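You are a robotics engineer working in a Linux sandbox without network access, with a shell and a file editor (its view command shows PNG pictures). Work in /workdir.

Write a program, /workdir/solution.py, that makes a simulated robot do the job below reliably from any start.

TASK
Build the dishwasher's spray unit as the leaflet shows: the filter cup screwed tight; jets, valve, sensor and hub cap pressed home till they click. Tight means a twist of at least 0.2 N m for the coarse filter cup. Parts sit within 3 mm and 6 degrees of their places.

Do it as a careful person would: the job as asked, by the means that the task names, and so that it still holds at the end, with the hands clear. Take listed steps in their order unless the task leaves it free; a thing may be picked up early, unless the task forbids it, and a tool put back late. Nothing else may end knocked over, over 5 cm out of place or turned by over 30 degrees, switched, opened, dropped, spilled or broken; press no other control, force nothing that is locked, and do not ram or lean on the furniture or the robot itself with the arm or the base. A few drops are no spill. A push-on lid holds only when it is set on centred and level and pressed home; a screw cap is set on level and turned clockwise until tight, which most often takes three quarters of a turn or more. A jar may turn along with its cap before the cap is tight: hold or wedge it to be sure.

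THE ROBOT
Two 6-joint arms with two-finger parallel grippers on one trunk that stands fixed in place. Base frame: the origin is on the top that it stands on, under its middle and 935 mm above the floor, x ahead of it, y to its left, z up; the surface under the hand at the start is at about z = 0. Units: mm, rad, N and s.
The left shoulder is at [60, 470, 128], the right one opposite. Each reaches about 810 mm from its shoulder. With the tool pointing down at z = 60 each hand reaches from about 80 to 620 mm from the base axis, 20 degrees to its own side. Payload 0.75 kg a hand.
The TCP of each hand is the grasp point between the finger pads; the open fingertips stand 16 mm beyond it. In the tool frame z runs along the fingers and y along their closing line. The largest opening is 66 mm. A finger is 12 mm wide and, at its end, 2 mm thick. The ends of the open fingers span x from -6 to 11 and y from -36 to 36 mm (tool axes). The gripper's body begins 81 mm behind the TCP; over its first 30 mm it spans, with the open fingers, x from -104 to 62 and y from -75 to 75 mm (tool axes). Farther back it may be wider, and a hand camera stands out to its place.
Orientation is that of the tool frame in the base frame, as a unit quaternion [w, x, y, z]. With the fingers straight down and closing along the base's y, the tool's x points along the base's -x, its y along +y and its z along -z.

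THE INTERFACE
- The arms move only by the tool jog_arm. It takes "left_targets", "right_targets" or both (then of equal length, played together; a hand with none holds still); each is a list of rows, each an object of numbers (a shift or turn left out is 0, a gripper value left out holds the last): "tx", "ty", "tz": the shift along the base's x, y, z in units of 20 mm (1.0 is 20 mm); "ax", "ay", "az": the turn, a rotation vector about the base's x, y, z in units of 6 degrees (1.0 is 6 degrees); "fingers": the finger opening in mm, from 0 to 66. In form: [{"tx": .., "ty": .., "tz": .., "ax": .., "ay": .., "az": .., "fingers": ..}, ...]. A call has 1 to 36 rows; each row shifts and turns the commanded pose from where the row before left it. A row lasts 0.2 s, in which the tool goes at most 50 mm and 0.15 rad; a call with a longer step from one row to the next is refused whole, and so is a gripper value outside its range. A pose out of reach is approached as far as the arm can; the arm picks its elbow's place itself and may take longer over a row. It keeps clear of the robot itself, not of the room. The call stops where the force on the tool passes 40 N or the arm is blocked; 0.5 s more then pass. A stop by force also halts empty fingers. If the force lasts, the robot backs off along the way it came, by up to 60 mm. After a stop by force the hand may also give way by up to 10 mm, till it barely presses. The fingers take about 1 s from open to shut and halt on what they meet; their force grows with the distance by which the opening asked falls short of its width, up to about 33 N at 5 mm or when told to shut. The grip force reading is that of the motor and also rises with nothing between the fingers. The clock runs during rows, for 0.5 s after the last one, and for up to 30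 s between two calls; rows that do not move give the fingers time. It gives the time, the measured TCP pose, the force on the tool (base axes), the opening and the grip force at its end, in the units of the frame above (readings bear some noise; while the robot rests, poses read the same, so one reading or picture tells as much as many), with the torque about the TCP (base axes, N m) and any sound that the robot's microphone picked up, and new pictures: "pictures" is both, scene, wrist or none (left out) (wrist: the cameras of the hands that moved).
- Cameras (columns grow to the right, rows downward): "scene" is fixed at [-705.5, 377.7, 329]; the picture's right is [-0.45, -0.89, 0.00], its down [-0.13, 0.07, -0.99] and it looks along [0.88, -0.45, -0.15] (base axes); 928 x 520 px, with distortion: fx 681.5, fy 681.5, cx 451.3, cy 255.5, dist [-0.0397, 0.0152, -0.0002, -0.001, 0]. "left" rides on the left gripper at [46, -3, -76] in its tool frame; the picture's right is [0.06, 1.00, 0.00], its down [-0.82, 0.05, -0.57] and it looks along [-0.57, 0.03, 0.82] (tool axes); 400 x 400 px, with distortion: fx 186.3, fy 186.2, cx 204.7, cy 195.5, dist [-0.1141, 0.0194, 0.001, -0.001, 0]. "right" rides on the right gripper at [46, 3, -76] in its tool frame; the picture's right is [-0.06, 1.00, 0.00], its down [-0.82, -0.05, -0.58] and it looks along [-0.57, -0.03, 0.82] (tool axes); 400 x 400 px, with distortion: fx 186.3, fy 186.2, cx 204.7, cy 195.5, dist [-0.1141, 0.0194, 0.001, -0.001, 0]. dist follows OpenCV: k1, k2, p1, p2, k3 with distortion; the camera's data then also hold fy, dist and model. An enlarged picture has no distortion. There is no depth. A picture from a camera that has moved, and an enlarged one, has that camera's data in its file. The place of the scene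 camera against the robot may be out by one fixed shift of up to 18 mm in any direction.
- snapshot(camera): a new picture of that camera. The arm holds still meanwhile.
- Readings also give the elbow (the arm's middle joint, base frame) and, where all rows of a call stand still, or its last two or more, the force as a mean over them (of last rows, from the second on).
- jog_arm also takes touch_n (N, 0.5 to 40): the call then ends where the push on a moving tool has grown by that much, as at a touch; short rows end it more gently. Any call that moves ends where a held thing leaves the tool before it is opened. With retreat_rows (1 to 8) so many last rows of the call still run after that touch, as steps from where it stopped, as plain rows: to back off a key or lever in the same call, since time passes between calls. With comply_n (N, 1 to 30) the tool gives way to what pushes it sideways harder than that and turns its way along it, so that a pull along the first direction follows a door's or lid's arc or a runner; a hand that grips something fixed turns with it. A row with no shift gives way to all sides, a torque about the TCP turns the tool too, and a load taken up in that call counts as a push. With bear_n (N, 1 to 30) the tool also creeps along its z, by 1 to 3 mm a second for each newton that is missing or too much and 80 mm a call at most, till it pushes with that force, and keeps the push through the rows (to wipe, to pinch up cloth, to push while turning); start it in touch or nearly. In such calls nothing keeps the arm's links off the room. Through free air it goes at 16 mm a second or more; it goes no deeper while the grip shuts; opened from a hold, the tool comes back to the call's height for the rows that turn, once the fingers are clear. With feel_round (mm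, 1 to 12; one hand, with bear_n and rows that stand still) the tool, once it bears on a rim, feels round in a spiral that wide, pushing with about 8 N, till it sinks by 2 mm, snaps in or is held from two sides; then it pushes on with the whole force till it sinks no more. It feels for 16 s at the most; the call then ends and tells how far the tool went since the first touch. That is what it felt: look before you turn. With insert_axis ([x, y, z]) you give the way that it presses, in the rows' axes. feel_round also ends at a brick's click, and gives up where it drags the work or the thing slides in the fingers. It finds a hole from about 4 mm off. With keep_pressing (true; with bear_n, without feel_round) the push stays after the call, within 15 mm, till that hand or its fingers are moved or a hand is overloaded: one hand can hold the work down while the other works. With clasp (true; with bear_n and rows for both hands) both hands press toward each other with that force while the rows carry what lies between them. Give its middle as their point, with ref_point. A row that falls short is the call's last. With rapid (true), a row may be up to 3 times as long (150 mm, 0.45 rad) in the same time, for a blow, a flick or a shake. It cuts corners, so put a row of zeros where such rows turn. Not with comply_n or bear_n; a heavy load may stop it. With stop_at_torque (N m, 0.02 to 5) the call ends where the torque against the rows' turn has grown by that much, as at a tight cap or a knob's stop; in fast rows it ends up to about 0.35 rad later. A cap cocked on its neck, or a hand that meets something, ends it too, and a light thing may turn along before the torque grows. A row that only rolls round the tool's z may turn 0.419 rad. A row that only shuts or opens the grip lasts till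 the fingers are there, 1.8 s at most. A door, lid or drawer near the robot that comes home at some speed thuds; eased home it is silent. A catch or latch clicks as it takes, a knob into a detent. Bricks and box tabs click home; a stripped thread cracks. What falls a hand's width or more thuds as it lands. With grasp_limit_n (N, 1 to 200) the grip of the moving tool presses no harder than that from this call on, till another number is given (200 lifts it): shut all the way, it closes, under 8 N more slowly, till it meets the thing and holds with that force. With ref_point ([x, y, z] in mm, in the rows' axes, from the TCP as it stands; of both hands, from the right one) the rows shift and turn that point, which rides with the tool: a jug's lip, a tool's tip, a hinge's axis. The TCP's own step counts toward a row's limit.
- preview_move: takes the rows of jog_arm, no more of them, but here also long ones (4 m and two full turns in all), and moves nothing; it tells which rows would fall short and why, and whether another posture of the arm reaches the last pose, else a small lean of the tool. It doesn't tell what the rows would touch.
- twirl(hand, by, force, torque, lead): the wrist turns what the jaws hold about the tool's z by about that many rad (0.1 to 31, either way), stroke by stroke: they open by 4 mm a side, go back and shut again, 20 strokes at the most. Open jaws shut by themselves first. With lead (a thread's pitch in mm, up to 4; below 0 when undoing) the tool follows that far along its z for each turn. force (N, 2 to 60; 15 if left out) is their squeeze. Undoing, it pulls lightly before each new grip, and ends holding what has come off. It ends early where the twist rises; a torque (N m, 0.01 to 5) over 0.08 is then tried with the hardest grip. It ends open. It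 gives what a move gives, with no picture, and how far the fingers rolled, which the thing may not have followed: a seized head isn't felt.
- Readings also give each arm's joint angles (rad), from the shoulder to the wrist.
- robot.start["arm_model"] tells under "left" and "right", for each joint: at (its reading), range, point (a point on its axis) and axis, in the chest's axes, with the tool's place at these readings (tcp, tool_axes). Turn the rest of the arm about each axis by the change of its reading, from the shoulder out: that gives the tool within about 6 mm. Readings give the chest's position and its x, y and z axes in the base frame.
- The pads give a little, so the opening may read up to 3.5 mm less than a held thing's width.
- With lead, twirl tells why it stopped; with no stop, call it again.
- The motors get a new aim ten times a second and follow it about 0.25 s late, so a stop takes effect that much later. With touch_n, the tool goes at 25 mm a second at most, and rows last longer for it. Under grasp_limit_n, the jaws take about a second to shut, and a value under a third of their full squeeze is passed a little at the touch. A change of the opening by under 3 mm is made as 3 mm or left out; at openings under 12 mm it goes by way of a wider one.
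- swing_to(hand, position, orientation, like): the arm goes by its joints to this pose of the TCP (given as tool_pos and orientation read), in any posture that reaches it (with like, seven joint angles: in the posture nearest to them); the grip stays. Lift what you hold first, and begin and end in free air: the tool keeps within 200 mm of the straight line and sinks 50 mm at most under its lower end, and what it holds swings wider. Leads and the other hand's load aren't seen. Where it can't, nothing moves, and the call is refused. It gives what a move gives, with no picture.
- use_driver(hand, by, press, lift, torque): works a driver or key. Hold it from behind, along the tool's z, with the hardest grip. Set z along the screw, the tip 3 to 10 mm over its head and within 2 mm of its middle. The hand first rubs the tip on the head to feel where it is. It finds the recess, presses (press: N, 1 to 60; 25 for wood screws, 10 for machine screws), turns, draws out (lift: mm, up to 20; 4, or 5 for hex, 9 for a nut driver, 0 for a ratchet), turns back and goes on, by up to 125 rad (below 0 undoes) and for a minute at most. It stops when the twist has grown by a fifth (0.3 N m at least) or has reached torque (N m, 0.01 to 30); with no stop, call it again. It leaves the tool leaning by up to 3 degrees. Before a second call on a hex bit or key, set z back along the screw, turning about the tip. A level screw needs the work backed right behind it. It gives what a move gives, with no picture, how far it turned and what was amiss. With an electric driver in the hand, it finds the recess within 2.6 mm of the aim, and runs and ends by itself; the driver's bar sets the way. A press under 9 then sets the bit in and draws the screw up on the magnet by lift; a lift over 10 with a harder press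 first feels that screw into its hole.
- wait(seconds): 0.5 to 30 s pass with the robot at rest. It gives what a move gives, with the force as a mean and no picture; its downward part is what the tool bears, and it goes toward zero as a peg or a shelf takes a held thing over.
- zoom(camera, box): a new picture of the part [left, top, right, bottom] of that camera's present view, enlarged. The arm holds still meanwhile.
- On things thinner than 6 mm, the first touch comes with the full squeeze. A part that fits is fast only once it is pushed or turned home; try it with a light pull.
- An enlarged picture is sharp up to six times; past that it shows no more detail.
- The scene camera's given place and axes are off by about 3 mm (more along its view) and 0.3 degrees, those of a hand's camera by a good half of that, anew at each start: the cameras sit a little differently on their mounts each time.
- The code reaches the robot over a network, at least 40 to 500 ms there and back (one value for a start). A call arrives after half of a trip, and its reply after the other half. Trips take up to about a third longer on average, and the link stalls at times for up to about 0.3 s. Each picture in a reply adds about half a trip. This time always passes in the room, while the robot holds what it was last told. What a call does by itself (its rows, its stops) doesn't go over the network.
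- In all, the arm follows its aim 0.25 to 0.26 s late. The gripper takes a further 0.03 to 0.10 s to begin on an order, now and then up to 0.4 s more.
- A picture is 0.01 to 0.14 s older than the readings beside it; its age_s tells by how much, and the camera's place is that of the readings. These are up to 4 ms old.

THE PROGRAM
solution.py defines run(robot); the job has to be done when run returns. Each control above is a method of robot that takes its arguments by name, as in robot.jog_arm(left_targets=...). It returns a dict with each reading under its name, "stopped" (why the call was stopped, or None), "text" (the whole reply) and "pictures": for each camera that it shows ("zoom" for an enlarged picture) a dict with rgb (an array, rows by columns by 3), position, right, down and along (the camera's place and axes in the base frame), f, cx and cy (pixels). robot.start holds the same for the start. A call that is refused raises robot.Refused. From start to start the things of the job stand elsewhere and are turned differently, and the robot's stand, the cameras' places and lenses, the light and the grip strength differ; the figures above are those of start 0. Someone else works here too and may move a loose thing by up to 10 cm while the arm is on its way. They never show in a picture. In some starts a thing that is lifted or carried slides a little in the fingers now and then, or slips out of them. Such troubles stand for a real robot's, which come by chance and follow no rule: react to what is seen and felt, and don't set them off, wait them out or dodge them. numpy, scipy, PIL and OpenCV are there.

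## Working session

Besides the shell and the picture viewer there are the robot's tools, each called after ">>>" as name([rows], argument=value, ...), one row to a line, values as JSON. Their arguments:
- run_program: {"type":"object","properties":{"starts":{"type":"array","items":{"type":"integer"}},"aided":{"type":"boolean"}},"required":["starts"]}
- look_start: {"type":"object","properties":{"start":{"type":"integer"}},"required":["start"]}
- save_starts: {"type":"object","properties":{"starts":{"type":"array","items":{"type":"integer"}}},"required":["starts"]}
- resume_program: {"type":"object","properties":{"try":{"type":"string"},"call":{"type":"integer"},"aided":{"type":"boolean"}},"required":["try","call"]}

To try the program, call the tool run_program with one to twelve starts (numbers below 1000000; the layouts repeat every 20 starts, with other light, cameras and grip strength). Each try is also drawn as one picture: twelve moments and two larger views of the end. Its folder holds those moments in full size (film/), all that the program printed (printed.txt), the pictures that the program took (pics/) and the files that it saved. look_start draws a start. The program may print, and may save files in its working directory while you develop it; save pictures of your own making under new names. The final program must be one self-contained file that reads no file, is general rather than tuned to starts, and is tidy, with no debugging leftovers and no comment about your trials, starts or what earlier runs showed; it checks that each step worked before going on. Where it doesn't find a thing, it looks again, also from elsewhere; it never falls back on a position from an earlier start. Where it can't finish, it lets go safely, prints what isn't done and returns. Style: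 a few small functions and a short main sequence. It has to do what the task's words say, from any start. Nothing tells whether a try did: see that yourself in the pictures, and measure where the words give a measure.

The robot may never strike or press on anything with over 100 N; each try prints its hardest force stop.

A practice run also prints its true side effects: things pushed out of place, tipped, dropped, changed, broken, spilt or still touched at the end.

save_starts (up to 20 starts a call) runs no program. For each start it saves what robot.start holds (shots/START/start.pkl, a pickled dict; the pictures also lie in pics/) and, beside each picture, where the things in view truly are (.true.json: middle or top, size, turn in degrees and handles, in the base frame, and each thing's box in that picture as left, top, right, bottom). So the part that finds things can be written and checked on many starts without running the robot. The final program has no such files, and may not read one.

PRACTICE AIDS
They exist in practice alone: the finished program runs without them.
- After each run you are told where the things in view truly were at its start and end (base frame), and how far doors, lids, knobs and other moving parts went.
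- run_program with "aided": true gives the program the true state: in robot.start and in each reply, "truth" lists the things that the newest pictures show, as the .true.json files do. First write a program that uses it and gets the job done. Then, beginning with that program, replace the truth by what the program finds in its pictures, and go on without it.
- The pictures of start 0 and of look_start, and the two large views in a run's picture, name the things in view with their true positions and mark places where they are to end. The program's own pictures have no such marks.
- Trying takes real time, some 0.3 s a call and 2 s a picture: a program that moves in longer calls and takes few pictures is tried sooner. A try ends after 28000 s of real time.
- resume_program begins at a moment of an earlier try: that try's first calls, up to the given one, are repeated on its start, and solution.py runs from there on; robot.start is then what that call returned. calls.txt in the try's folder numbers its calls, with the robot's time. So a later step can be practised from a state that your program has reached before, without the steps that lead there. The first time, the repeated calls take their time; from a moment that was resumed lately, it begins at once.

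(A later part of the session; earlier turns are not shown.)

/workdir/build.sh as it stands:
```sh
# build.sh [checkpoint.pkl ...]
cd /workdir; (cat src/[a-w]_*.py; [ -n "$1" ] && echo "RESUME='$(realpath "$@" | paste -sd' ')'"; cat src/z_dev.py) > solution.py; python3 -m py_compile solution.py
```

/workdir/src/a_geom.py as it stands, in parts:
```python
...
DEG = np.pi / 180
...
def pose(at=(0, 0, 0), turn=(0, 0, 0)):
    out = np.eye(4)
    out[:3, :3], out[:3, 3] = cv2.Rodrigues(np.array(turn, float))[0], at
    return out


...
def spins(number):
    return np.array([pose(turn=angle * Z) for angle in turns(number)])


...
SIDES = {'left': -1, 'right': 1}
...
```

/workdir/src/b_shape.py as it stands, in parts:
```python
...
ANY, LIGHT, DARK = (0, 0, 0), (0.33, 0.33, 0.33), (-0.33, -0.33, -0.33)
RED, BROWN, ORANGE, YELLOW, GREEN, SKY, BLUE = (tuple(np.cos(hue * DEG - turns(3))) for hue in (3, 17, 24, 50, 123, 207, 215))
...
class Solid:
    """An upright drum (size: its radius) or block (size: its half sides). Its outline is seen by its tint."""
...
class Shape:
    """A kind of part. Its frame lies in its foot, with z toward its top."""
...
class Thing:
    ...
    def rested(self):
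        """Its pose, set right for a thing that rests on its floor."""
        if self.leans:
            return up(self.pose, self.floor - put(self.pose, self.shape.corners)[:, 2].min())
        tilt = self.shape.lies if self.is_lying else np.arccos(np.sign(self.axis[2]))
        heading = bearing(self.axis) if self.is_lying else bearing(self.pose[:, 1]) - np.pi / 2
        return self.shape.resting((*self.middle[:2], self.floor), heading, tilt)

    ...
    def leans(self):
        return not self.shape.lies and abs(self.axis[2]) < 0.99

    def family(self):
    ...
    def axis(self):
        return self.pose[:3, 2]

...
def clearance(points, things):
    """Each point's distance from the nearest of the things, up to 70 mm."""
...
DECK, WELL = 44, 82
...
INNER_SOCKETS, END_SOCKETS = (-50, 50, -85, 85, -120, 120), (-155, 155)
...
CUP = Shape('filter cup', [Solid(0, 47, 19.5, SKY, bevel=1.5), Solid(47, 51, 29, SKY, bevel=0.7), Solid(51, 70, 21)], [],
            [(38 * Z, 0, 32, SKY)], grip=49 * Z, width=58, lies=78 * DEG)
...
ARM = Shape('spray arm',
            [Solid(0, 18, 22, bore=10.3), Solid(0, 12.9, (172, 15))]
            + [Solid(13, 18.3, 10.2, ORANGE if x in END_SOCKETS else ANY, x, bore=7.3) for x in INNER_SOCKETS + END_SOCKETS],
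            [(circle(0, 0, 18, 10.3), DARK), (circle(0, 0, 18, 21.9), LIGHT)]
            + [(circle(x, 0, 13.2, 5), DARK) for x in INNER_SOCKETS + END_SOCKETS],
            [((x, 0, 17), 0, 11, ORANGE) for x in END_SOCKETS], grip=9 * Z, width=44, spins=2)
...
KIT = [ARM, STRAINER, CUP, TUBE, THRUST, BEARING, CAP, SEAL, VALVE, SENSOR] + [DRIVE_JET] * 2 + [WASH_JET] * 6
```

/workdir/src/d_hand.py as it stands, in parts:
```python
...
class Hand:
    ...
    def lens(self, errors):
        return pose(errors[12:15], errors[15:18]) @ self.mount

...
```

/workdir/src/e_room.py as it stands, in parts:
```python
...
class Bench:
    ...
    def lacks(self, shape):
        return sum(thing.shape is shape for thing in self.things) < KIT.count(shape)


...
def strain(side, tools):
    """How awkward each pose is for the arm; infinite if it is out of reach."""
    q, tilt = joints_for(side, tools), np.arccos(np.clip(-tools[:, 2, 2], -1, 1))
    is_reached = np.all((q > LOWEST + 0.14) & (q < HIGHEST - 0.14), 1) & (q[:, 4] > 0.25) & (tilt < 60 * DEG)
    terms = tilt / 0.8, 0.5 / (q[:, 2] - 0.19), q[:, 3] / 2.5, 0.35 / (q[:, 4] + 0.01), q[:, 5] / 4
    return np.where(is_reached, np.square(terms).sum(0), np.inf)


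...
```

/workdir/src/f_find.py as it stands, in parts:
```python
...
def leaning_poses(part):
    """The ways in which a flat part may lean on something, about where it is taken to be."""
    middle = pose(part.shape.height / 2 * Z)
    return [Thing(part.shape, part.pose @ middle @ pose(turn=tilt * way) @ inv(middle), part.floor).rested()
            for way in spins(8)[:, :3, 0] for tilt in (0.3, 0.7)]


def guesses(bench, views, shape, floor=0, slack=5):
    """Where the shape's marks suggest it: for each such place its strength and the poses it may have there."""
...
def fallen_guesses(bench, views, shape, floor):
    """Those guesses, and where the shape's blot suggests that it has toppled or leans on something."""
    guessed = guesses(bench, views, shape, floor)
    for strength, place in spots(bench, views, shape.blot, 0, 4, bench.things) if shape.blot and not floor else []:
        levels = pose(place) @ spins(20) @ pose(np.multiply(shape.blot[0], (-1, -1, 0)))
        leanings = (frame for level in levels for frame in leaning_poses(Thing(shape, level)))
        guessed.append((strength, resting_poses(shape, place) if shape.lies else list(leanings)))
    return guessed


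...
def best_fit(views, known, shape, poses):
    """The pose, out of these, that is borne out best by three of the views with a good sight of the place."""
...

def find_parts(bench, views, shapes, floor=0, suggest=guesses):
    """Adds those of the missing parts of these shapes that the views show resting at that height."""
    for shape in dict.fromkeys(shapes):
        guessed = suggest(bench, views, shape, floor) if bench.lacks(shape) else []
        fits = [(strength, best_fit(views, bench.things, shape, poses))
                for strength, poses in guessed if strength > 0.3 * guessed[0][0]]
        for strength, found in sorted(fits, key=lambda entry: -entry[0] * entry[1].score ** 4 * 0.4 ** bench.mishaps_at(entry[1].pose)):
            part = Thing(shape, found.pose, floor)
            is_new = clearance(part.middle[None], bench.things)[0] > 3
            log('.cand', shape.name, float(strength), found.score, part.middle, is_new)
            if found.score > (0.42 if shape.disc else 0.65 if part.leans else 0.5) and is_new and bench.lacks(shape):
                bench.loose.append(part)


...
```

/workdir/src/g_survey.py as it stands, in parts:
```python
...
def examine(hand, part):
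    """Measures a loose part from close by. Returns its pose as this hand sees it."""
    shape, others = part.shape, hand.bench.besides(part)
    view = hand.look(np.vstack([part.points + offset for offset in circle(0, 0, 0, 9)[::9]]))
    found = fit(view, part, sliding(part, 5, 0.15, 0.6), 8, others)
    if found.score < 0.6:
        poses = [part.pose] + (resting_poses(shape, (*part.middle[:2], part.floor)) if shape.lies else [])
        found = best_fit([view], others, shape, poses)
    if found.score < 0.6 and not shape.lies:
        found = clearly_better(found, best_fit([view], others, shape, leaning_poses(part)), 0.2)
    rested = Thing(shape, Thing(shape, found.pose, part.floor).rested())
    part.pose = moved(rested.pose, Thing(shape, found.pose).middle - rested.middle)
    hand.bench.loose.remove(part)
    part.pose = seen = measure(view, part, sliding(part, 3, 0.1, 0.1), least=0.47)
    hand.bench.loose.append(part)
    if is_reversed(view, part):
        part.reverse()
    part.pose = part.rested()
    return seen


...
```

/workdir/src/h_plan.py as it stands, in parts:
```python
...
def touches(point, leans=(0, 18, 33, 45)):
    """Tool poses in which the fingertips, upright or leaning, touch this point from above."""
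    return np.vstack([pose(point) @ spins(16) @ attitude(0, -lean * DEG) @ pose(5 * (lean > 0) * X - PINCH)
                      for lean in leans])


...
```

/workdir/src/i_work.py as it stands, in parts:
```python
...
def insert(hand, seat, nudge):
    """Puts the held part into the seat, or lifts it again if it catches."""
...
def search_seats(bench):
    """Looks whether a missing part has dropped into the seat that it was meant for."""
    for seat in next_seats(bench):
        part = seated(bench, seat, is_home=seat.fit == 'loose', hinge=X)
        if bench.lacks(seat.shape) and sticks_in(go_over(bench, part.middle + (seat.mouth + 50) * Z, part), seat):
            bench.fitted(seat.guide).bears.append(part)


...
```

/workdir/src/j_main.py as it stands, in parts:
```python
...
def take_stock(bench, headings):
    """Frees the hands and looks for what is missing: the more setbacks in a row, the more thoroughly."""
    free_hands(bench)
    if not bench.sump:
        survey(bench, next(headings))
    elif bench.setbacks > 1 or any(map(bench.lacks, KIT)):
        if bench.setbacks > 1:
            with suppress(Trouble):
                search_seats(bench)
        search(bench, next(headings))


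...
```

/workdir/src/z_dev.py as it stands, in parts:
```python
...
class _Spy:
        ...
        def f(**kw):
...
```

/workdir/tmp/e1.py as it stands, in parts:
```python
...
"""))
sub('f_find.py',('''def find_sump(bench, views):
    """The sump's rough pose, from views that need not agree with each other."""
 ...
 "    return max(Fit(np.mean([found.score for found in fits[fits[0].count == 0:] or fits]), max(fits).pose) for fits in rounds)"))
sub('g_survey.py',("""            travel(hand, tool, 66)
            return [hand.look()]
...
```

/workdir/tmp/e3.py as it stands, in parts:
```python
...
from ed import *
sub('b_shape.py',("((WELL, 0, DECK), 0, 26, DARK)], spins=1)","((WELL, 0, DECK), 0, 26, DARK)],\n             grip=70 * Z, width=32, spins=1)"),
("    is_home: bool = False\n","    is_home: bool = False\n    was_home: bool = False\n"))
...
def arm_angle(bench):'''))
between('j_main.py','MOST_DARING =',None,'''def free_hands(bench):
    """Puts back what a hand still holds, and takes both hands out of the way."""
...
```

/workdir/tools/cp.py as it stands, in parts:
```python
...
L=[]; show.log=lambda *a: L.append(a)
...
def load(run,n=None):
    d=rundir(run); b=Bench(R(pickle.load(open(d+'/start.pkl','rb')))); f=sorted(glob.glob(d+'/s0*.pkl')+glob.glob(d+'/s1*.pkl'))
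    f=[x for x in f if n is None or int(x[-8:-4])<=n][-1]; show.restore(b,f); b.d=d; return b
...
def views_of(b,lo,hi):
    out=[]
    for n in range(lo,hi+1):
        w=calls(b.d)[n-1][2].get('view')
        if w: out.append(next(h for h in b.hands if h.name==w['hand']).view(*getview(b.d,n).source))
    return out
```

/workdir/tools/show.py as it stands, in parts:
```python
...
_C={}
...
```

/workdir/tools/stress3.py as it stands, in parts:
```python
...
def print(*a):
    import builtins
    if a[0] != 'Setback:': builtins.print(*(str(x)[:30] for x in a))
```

View /workdir/tmp/a.png

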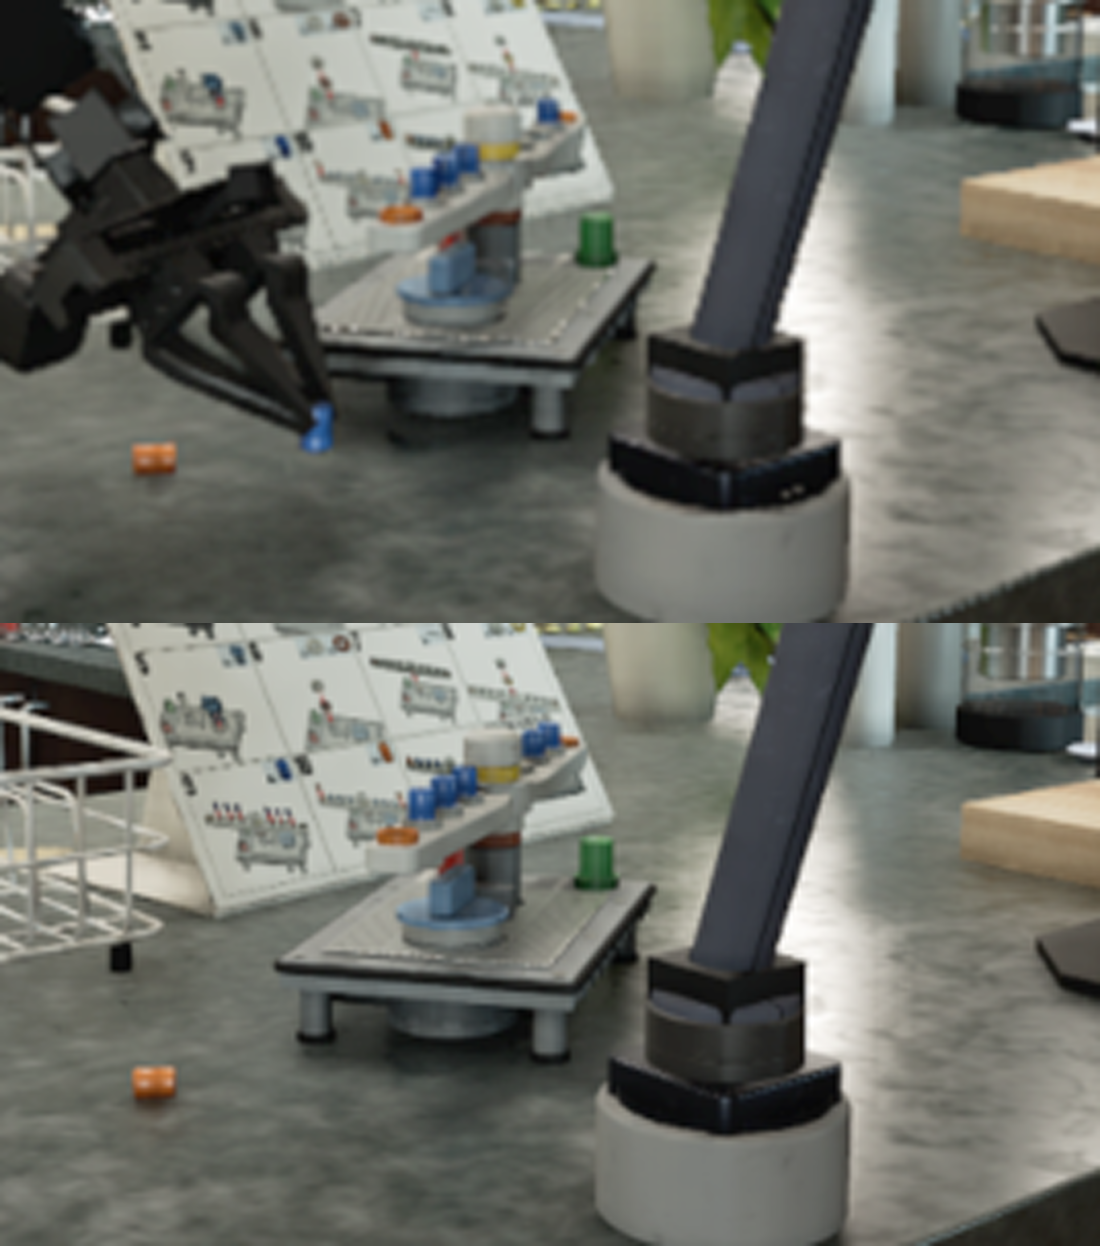

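```bash
cd /workdir && python3 - <<'E'
import sys; sys.path.insert(0,'tools'); from ed import *
sub('j_main.py',
('''    """Frees the hands and looks for what is missing: the more setbacks in a row, the more thoroughly."""''',
 '''    """Frees the hands and looks for what is missing: the more setbacks in a row, the less it takes as known."""'''),
('''        if bench.setbacks > 1:
            with suppress(Trouble):
                search_seats(bench)
''','''        if bench.setbacks % 3 == 0:
            bench.loose.clear()
        if bench.setbacks > 1:
            with suppress(Trouble):
                search_seats(bench)
'''))
sub('b_shape.py',
('''        return not self.shape.lies and abs(self.axis[2]) < 0.99
''','''        """Whether it is tilted in a way in which it can't rest by itself."""
        tilt = np.arctan2(norm(self.axis[:2]), self.axis[2])
        return not self.shape.disc and all(abs(tilt - rest) > 8 * DEG for rest in (0, self.shape.lies or 0, np.pi))
'''))
sub('f_find.py',
('''    """The ways in which a flat part may lean on something, about where it is taken to be."""
    middle = pose(part.shape.height / 2 * Z)
''','''    """The ways in which a part may lean on something, about where it is taken to be."""
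    middle, tilts = pose(part.shape.height / 2 * Z), (0.3, 0.7, 1.1, 1.6) if part.shape.lies else (0.3, 0.7)
'''),
('for way in spins(8)[:, :3, 0] for tilt in (0.3, 0.7)]','for way in spins(8)[:, :3, 0] for tilt in tilts]'),
('''    """Those guesses, and where the shape's blot suggests that it has toppled or leans on something."""
    guessed = guesses(bench, views, shape, floor)
''','''    """Those guesses, and more for a part that may have toppled or may lean on something."""
    guessed = guesses(bench, views, shape, floor)
    if floor and shape is CUP:
        guessed += [(strength, leaning_poses(Thing(shape, poses[0], floor))) for strength, poses in guessed]
'''),
('''            is_new = clearance(part.middle[None], bench.things)[0] > 3
''','''            least = 0.42 if shape.disc else 0.65 if part.leans and not shape.lies else 0.5
            is_new = clearance(part.middle[None], bench.things)[0] > 3
'''),
('''            if found.score > (0.42 if shape.disc else 0.65 if part.leans else 0.5) and is_new and bench.lacks(shape):
''','''            if found.score > least and is_new and bench.lacks(shape) and is_in_reach(part.middle):
'''),
('''def find_parts(''','''def is_in_reach(point):
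    return any(strain(side, touches(point)).min() < np.inf for side in SIDES.values())


def find_parts('''))
sub('g_survey.py',('if found.score < 0.6 and not shape.lies:','if found.score < 0.6 and not shape.disc:'))
E
cat > tools/refind2.py <<'E'
"""refind2.py RUN:hi ... : forget all loose parts and find them again from the search that ended at call hi"""
import sys; sys.path.insert(0,'/workdir/tools')
from cp import *
for a in sys.argv[1:]:
    run,hi=a.split(':'); hi=int(hi); b=load(run,hi); V=[v for v in views_of(b,hi-37,hi) if v.lens[0]][-16:]; old=b.loose; b.loose=[]; t=time.time(); L.clear()
    for floor in 0,DECK+1: find_parts(b,V,KIT,floor,fallen_guesses)
    same=lambda p,q:p.shape is q.shape and norm(p.middle-q.middle)<8
    print(a,len(V),'n',len(b.loose),'new',[(p.shape.name,p.middle.round(),bool(p.leans)) for p in b.loose if not any(same(p,q) for q in old)],'gone',[(p.shape.name,p.middle.round()) for p in old if not any(same(p,q) for q in b.loose)],'%.0fs'%(time.time()-t),flush=True); show._C.clear()
E
python3 - <<'E'
import sys; sys.path.insert(0,'/workdir/tools')
from cp import *
print([ (p,is_in_reach(np.array(p,float))) for p in ((709,301,5),(630,477,26),(600,-300,9),(520,-250,9),(560,0,7),(500,-100,7),(46,130,7),(63,-39,7),(66,32,7),(233,-489,5),(150,-470,5))])
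E
(python3 tools/refind2.py 041_start107:121 041_start107:203 041_start107:244 041_start100:468 041_start100:550 041_start102:494 041_start102:566 > tmp/r1.txt & python3 tools/refind2.py 041_start108:222 041_start108:304 041_start108:345 041_start110:226 041_start110:308 041_start109:484 041_start109:556 > tmp/r2.txt; wait); cat tmp/r1.txt tmp/r2.txt | sed 's/array//g; s/  */ /g'
```

```text
[((709, 301, 5), True), ((630, 477, 26), True), ((600, -300, 9), True), ((520, -250, 9), True), ((560, 0, 7), True), ((500, -100, 7), True), ((46, 130, 7), True), ((63, -39, 7), True), ((66, 32, 7), True), ((233, -489, 5), True), ((150, -470, 5), True)]
041_start107:121 16 n 18 new [('sensor', ([306., 63., 10.]), False), ('wash jet', ([211., 17., 7.]), False)] gone [('wash jet', ([297., 58., 7.]))] 76s
041_start107:203 16 n 18 new [('sensor', ([306., 64., 10.]), False), ('wash jet', ([211., 19., 7.]), False)] gone [('wash jet', ([297., 58., 7.]))] 77s
041_start107:244 16 n 18 new [('sensor', ([307., 63., 10.]), False), ('wash jet', ([211., 19., 7.]), False)] gone [('wash jet', ([297., 58., 7.]))] 75s
041_start100:468 16 n 12 new [] gone [] 18s
041_start100:550 16 n 12 new [('drive jet', ([296., 42., 7.]), False)] gone [('drive jet', ([288., 36., 7.]))] 20s
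041_start102:494 16 n 11 new [] gone [('bearing ring', ([709., 301., 5.]))] 18s
041_start102:566 16 n 12 new [('thrust ring', ([ 487., -467., 4.]), False), ('bearing ring', ([712., 392., 5.]), False)] gone [('thrust ring', ([ 493., -473., 4.])), ('bearing ring', ([709., 301., 5.]))] 15s
041_start108:222 16 n 14 new [('filter cup', ([ 245., -162., 76.]), True)] gone [] 22s
041_start108:304 16 n 13 new [('filter cup', ([ 244., -163., 77.]), True)] gone [('wash jet', ([ 67., -39., 7.]))] 20s
041_start108:345 16 n 14 new [('filter cup', ([ 245., -162., 76.]), True)] gone [] 23s
041_start110:226 16 n 13 new [('filter cup', ([ 294., -112., 75.]), True)] gone [('wash jet', ([ 44., 132., 7.]))] 20s
041_start110:308 16 n 14 new [('filter cup', ([ 293., -109., 80.]), True)] gone [('filter cup', ([ 297., -116., 71.]))] 19s
041_start109:484 16 n 12 new [] gone [] 15s
041_start109:556 16 n 12 new [('bearing ring', ([ 301., -140., 50.]), False)] gone [('bearing ring', ([703., 435., 5.]))] 17s
```

```bash
cd /workdir && python3 - <<'E'
import sys; sys.path.insert(0,'/workdir/tools')
from cp import *
for p in ((709,301,5),(712,392,5),(703,435,5),(630,477,26),(600,-300,9),(520,-250,9),(560,0,7),(500,-100,7),(480,0,7),(46,130,7),(63,-39,7),(66,32,7),(233,-489,5),(150,-470,5)):
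    print(p,[round(min(strain(s,touches(np.array(p,float),[l])).min() for s in SIDES.values()),1) for l in (0,18,33,45)])
b=load('041_start100',468); V=[v for v in views_of(b,431,468) if v.lens[0]][-16:]; b.loose=[]; L.clear()
find_parts(b,V,KIT,0,fallen_guesses)
for l in L:
    if l[1] in('hub seal','drive jet'): print(l)
E
```

```text
(709, 301, 5) [np.float64(inf), np.float64(inf), np.float64(1.6), np.float64(1.9)]
(712, 392, 5) [np.float64(inf), np.float64(inf), np.float64(1.5), np.float64(1.8)]
(703, 435, 5) [np.float64(inf), np.float64(1.9), np.float64(1.4), np.float64(1.7)]
(630, 477, 26) [np.float64(0.9), np.float64(0.8), np.float64(1.1), np.float64(1.5)]
(600, -300, 9) [np.float64(0.7), np.float64(0.8), np.float64(1.1), np.float64(1.5)]
(520, -250, 9) [np.float64(0.3), np.float64(0.6), np.float64(0.9), np.float64(1.4)]
(560, 0, 7) [np.float64(inf), np.float64(inf), np.float64(1.9), np.float64(2.0)]
(500, -100, 7) [np.float64(0.9), np.float64(0.8), np.float64(1.1), np.float64(1.5)]
(480, 0, 7) [np.float64(inf), np.float64(1.4), np.float64(1.3), np.float64(1.7)]
(46, 130, 7) [np.float64(0.2), np.float64(0.3), np.float64(0.7), np.float64(1.2)]
(63, -39, 7) [np.float64(0.2), np.float64(0.4), np.float64(0.8), np.float64(1.3)]
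(66, 32, 7) [np.float64(0.2), np.float64(0.4), np.float64(0.8), np.float64(1.3)]
(233, -489, 5) [np.float64(0.2), np.float64(0.3), np.float64(0.6), np.float64(1.1)]
(150, -470, 5) [np.float64(0.2), np.float64(0.3), np.float64(0.6), np.float64(1.1)]
('.cand', 'hub seal', 10.385580062866211, np.float64(0.3954292294053891), array([312.48, 232.31,   4.01]), np.True_)
('.cand', 'hub seal', 10.404561042785645, np.float64(0.36835636820463297), array([314.82, 233.5 ,   4.  ]), np.True_)
('.cand', 'hub seal', 7.308294296264648, np.float64(0.376533046199854), array([312.57, 232.42,   4.  ]), np.True_)
('.cand', 'drive jet', 89.2146224975586, np.float64(0.8794221191794817), array([311.62, 230.49,   7.01]), np.True_)
('.cand', 'drive jet', 39.884605407714844, np.float64(0.5300382590976994), array([289.26,  37.23,   7.  ]), np.True_)
('.cand', 'drive jet', 29.259571075439453, np.float64(0.39670069433226823), array([192.01, 551.84,   7.01]), np.True_)
('.cand', 'drive jet', 34.997989654541016, np.float64(0.3598364887761418), array([243.68, 551.23,   7.01]), np.True_)
```

```bash
cd /workdir && python3 - <<'E'
import sys; sys.path.insert(0,'tools'); from ed import *
sub('f_find.py',(''' and is_in_reach(part.middle):''',':'),('''def is_in_reach(point):
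    return any(strain(side, touches(point)).min() < np.inf for side in SIDES.values())


''',''))
E
cat > tools/edge.py <<'E'
import sys; sys.path.insert(0,'/workdir/tools')
from cp import *
import copy
A2=copy.deepcopy(ARM); A2.solids[0].tint=LIGHT; A2.solids[1].tint=LIGHT
for run,hi in [('036_start71',498),('036_start71',571),('036_start71',625),('036_start71',665),('036_start71',743),('041_start108',222),('041_start108',304),('041_start110',226),('041_start102',494),('041_start100',468)]:
    b=load(run,hi); V=[v for v in views_of(b,hi-37,hi) if v.lens[0]][-16:]; b.loose=[p for p in b.loose if p.shape is not ARM]
    G=guesses(b,V,ARM)[:4]; out=[]
    for sh in ARM,A2:
        for roll in 0,1.57:
            F=[best_fit(V,b.things,sh,[Thing(sh,P[0]@pose(9*Z,roll*X)@pose(-9*Z)).rested()]) for s,P in G]
            F.sort(reverse=True); T=Thing(sh,F[0].pose) if F else None
            out.append('%s'%[round(float(f.score),2) for f in F[:2]]+(' %s %s'%(T.middle.round(),T.axis.round(1)) if roll and F else ''))
    print(run,hi,[round(float(s)) for s,_ in G],' | '.join(out),flush=True); show._C.clear()
E
python3 tools/edge.py | sed 's/  */ /g'
```

```text
036_start71 498 [18, 18, 13, 13] [0.43, 0.43] | [0.69, 0.56] [ 529. -242. 17.] [1. 0.2 0.1] | [0.34, 0.34] | [0.62, 0.55] [ 539. -237. 21.] [ 0.9 0.1 -0.3]
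036_start71 571 [13, 13] [0.42, 0.42] | [0.8, 0.5] [ 535. -251. 20.] [1. 0.2 0. ] | [0.35, 0.33] | [0.71, 0.55] [ 525. -224. 39.] [ 0.9 0.3 -0.2]
036_start71 625 [14, 14, 5, 5] [0.41, 0.4] | [0.74, 0.56] [ 536. -239. 7.] [0.9 0.2 0.3] | [0.34, 0.33] | [0.62, 0.54] [ 501. -245. 49.] [ 1. 0.2 -0.1]
036_start71 665 [14, 14, 14, 14] [0.4, 0.4] | [0.7, 0.56] [ 536. -234. 3.] [0.9 0.2 0.3] | [0.35, 0.32] | [0.62, 0.58] [ 501. -245. 48.] [ 1. 0.2 -0.1]
036_start71 743 [14, 14, 11, 11] [0.39, 0.39] | [0.83, 0.58] [ 532. -249. 23.] [1. 0.2 0. ] | [0.33, 0.32] | [0.73, 0.56] [ 526. -226. 37.] [ 0.9 0.3 -0.3]
041_start108 222 [30, 30, 10, 10] [0.66, 0.65] | [0.68, 0.58] [ 492. -227. 12.] [ 1. 0. -0.2] | [0.6, 0.59] | [0.74, 0.52] [ 563. -241. -40.] [1. 0. 0.2]
041_start108 304 [23, 23, 8, 8] [0.72, 0.72] | [0.65, 0.58] [ 534. -225. 12.] [0.8 0.1 0.6] | [0.63, 0.63] | [0.61, 0.56] [ 480. -216. 32.] [1. 0.1 0.2]
041_start110 226 [27, 27, 15, 15] [0.61, 0.6] | [0.73, 0.56] [ 499. -308. 13.] [ 1. 0. -0.2] | [0.55, 0.54] | [0.82, 0.51] [ 517. -310. 1.] [1. 0.1 0.3]
041_start102 494 [25, 25, 13, 13] [0.62, 0.62] | [0.63, 0.6] [ 492. -224. 8.] [ 1. 0. -0.2] | [0.58, 0.58] | [0.75, 0.53] [ 517. -228. -4.] [0.9 0. 0.4]
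041_start100 468 [27, 27, 21, 21] [0.68, 0.67] | [0.72, 0.63] [ 494. -277. 9.] [ 1. 0. -0.2] | [0.6, 0.6] | [0.82, 0.58] [ 501. -279. 8.] [ 1. -0.2 0.2]
```

```bash
cd /workdir && cat > tools/edge.py <<'E'
import sys; sys.path.insert(0,'/workdir/tools')
from cp import *
def mk(sock,body):
  return Shape('arm on edge',[Solid(0,44,(22,9),None,y=9),Solid(7,37,(172,6.5),body,y=6.5)]+[Solid(12,32,(10,2.6),ORANGE if x in END_SOCKETS else sock,x,15.6,bevel=2) for x in INNER_SOCKETS+END_SOCKETS],
    marks=[((x,16,22),0,11,ORANGE) for x in END_SOCKETS],spins=1,width=18)
for run,hi in [('036_start71',498),('036_start71',571),('036_start71',625),('036_start71',665),('036_start71',743),('041_start108',222),('041_start108',304),('041_start110',226),('041_start102',494),('041_start100',468)]:
    b=load(run,hi); V=[v for v in views_of(b,hi-37,hi) if v.lens[0]][-16:]; b.loose=[p for p in b.loose if p.shape is not ARM]; out=[]
    for sh in mk(ANY,LIGHT),mk(None,LIGHT),mk(ANY,None):
        G=guesses(b,V,sh)[:4]
        F=sorted([best_fit(V,b.things,sh,P) for s,P in G],reverse=True); T=Thing(sh,F[0].pose)
        out.append('%s'%[round(float(f.score),2) for f in F[:2]]+' %s %s'%(T.middle.round(),T.pose[:2,1].round(1)))
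    print(run,hi,' | '.join(out),flush=True); show._C.clear()
E
python3 tools/edge.py | sed 's/  */ /g'; python3 - <<'E'
import cv2,numpy as np
ims=[cv2.imread('/workdir/runs/036_start71/v%04d.png'%n) for n in (490,516)]
a=cv2.resize(ims[0][40:220,0:250],None,fx=3.6,fy=3.6,interpolation=cv2.INTER_CUBIC); b=cv2.resize(ims[1][0:324,130:280],None,fx=2,fy=2,interpolation=cv2.INTER_CUBIC)
cv2.imwrite('/workdir/tmp/a.png',np.hstack([a,b]))
E
```

```text
036_start71 498 [0.55, 0.52] [ 531. -239. 22.] [1. 0.2] | [0.57, 0.5] [ 542. -238. 22.] [-1. -0.2] | [0.74, 0.55] [ 517. -243. 22.] [1. 0.1]
036_start71 571 [0.53, 0.49] [ 531. -238. 22.] [1. 0.2] | [0.56, 0.49] [ 549. -238. 22.] [-1. -0.1] | [0.9, 0.79] [ 205. -586. 22.] [ 0. -1.]
036_start71 625 [0.52, 0.51] [ 527. -244. 22.] [1. 0.1] | [0.52, 0.49] [ 546. -236. 22.] [-1. -0.2] | [0.8, 0.52] [ 518. -243. 22.] [1. 0.2]
036_start71 665 [0.58, 0.51] [350. 547. 22.] [-0. 1.] | [0.58, 0.53] [346. 547. 22.] [-0. 1.] | [0.81, 0.63] [ 519. -244. 22.] [1. 0.2]
036_start71 743 [0.54, 0.51] [ 531. -237. 22.] [1. 0.2] | [0.56, 0.49] [ 544. -240. 22.] [-1. -0.2] | [0.79, 0.65] [ 523. -242. 22.] [1. 0.1]
041_start108 222 [0.53, 0.45] [ 484. -231. 22.] [1. 0.] | [0.53, 0.49] [ 484. -231. 22.] [1. 0.] | [0.66, 0.44] [ 506. -226. 22.] [-1. 0.]
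041_start108 304 [0.51, 0.44] [ 482. -224. 22.] [1. 0.] | [0.53, 0.5] [ 208. -648. 22.] [-0. 1.] | [0.87, 0.66] [ 206. -588. 22.] [ 0. -1.]
041_start110 226 [0.51, 0.46] [ 485. -309. 22.] [1. 0.] | [0.46, 0.46] [348. 543. 22.] [0. 1.] | [0.65, 0.6] [ 512. -312. 22.] [-1. -0.]
041_start102 494 [0.52, 0.46] [460. 545. 22.] [0. 1.] | [0.55, 0.46] [460. 544. 22.] [0. 1.] | [0.63, 0.61] [ 505. -224. 22.] [-1. -0.]
041_start100 468 [0.55, 0.51] [292. 549. 22.] [0. 1.] | [0.52, 0.51] [ 484. -280. 22.] [ 1. -0.] | [0.65, 0.53] [ 506. -278. 22.] [-1. -0.]
```

View /workdir/tmp/a.png

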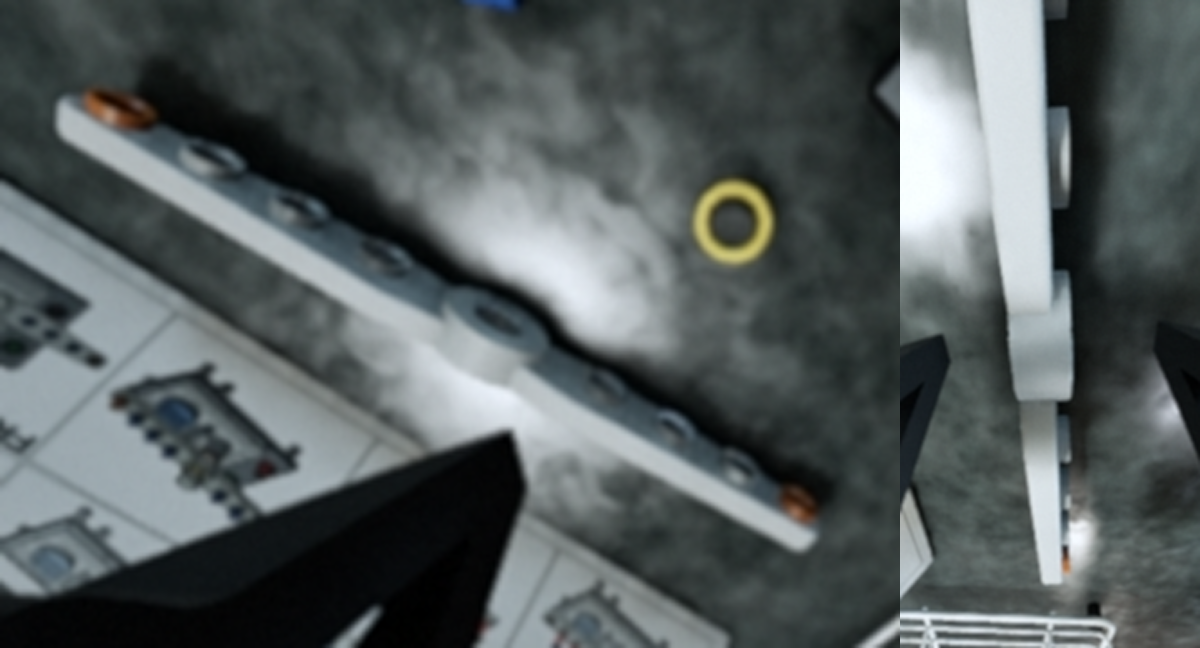

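```bash
cd /workdir && timeout 560 ./smoke 031_start48 031_start50; ls runs/041_start108/s0*.pkl runs/041_start110/s0*.pkl | xargs -n1 basename | paste -sd' '; bash build.sh runs/041_start108/s0222.pkl runs/041_start110/s0226.pkl; printf 'STEPS=2\nFORGET=True\n' >> solution.py
```

```text
The spray unit is built.
Setback: no clear way for the left hand
The spray unit is built.
# 031_start48
 530 1078.8 END real 125 cpu 120
# 031_start50
 407  814.9 TROUBLE no clear way for the left hand
 542 1103.0 END real 222 cpu 208
s0072.pkl s0097.pkl s0120.pkl s0142.pkl s0174.pkl s0222.pkl s0263.pkl s0304.pkl s0345.pkl s0386.pkl s0427.pkl s0468.pkl s0070.pkl s0100.pkl s0133.pkl s0150.pkl s0180.pkl s0226.pkl s0267.pkl s0308.pkl s0351.pkl s0392.pkl s0433.pkl s0474.pkl
```

>>> resume_program(try="041_start108", call=222)

```text
start 108: the program ran to its end; ended at 613 s after 102 calls; force stops 0; side effects: none; picture: runs/042_start108/film.png
truly, at the start (base frame, mm): dishwasher sump middle [248.0, -79.0, 67.0], turned -104.0 degrees; fine filter tube middle [326.0, -269.0, 23.0], turned 126.0 degrees; flat strainer middle [373.0, -462.0, 10.0], turned -73.0 degrees; hub seal middle [402.0, 327.0, 4.0], turned 49.0 degrees; bearing ring middle [233.0, -489.0, 5.0], turned -140.0 degrees; bare spray arm middle [493.0, -230.0, 9.0], turned -91.0 degrees; thrust ring middle [413.0, -248.0, 4.0], turned -33.0 degrees; drain check valve middle [222.0, 78.0, 12.0], turned -98.0 degrees; water sensor middle [283.0, 224.0, 10.0], turned 104.0 degrees; coarse filter cup middle [266.0, -275.0, 26.0], turned -13.0 degrees; wash jet middle [63.0, -39.0, 7.0], turned -77.0 degrees; wash jet middle [297.0, 299.0, 7.0], turned 137.0 degrees; wash jet middle [362.0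, 147.0, 7.0], turned 26.0 degrees; drive jet middle [266.0, 132.0, 7.0], turned 163.0 degrees; wash jet middle [379.0, 9.0, 7.0], turned 151.0 degrees; wash jet middle [391.0, 244.0, 7.0], turned -144.0 degrees
truly, at the end (base frame, mm): dishwasher sump middle [247.0, -80.0, 67.0], turned -104.0 degrees; fine filter tube middle [236.0, -136.0, 35.0], turned 132.0 degrees; flat strainer middle [247.0, -98.0, 55.0], turned -105.0 degrees; hub seal middle [402.0, 327.0, 4.0], turned 49.0 degrees; bearing ring middle [233.0, -489.0, 5.0], turned -140.0 degrees; bare spray arm middle [493.0, -230.0, 9.0], turned -91.0 degrees; thrust ring middle [413.0, -248.0, 4.0], turned -33.0 degrees; drain check valve middle [238.0, 14.0, 57.0], turned -68.0 degrees; water sensor middle [317.0, -6.0, 59.0], turned 82.0 degrees; coarse filter cup middle [237.0, -136.0, 47.0], turned 177.0 degrees; wash jet middle [63.0, -39.0, 7.0], turned -77.0 degrees; wash jet middle [297.0, 299.0, 7.0], turned 137.0 degrees; wash jet middle [362.0, 147.0, 7.0], turned 26.0 degrees; drive jet middle [266.0, 132.0, 7.0], turned 163.0 degrees; wash jet middle [391.0, 244.0, 7.0], turned -144.0 degrees; wash jet middle [408.0, -147.0, 7.0], turned -33.0 degrees
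The spray unit is built.
```

>>> resume_program(try="041_start110", call=226)

```text
start 110: the program ran to its end; ended at 688 s after 99 calls; force stops 0; side effects: none; picture: runs/043_start110/film.png
truly, at the start (base frame, mm): dishwasher sump middle [247.0, -134.0, 67.0], turned 4.0 degrees; fine filter tube middle [332.0, -273.0, 23.0], turned -89.0 degrees; flat strainer middle [376.0, -434.0, 10.0], turned -96.0 degrees; hub seal middle [244.0, 228.0, 4.0], turned 147.0 degrees; bearing ring middle [258.0, -452.0, 5.0], turned -99.0 degrees; bare spray arm middle [505.0, -311.0, 9.0], turned -90.0 degrees; thrust ring middle [444.0, -133.0, 4.0], turned 55.0 degrees; drain check valve middle [228.0, 75.0, 12.0], turned -90.0 degrees; water sensor middle [334.0, 103.0, 10.0], turned 48.0 degrees; coarse filter cup middle [241.0, -336.0, 26.0], turned -127.0 degrees; wash jet middle [166.0, 17.0, 7.0], turned 43.0 degrees; wash jet middle [288.0, -23.0, 7.0], turned 10.0 degrees; wash jet middle [46.0, 130.0, 7.0], turned 134.0 degrees; drive jet middle [349.0, 184.0, 7.0], turned -124.0 degrees; wash jet middle [247.0, 33.0, 7.0], turned 80.0 degrees; wash jet middle [321.0, 19.0, 7.0], turned -59.0 degrees
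truly, at the end (base frame, mm): dishwasher sump middle [247.0, -134.0, 67.0], turned 3.0 degrees; fine filter tube middle [304.0, -127.0, 35.0], turned -86.0 degrees; flat strainer middle [264.0, -129.0, 55.0], turned 3.0 degrees; hub seal middle [244.0, 228.0, 4.0], turned 147.0 degrees; bearing ring middle [258.0, -452.0, 5.0], turned -99.0 degrees; bare spray arm middle [505.0, -311.0, 9.0], turned -90.0 degrees; thrust ring middle [444.0, -133.0, 4.0], turned 55.0 degrees; drain check valve middle [160.0, -172.0, 57.0], turned -87.0 degrees; coarse filter cup middle [304.0, -127.0, 47.0], turned 55.0 degrees; wash jet middle [166.0, 17.0, 7.0], turned 43.0 degrees; wash jet middle [288.0, -23.0, 7.0], turned 10.0 degrees; wash jet middle [46.0, 130.0, 7.0], turned 134.0 degrees; drive jet middle [349.0, 184.0, 7.0], turned -124.0 degrees; wash jet middle [247.0, 33.0, 7.0], turned 80.0 degrees; wash jet middle [321.0, 19.0, 7.0], turned -59.0 degrees; wash jet middle [431.0, -68.0, 7.0], turned -169.0 degrees
The spray unit is built.
```

```bash
cd /workdir && cp -r src old/src_v11 && bash build.sh && tail -3 solution.py | cut -c1-100
```

```text
        log('CRASH', _tb.format_exc())
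    finally:
        log('END real %.0f cpu %.0f' % (_time.time() - t, _time.process_time())); _pickle.dump(_Dev.
```

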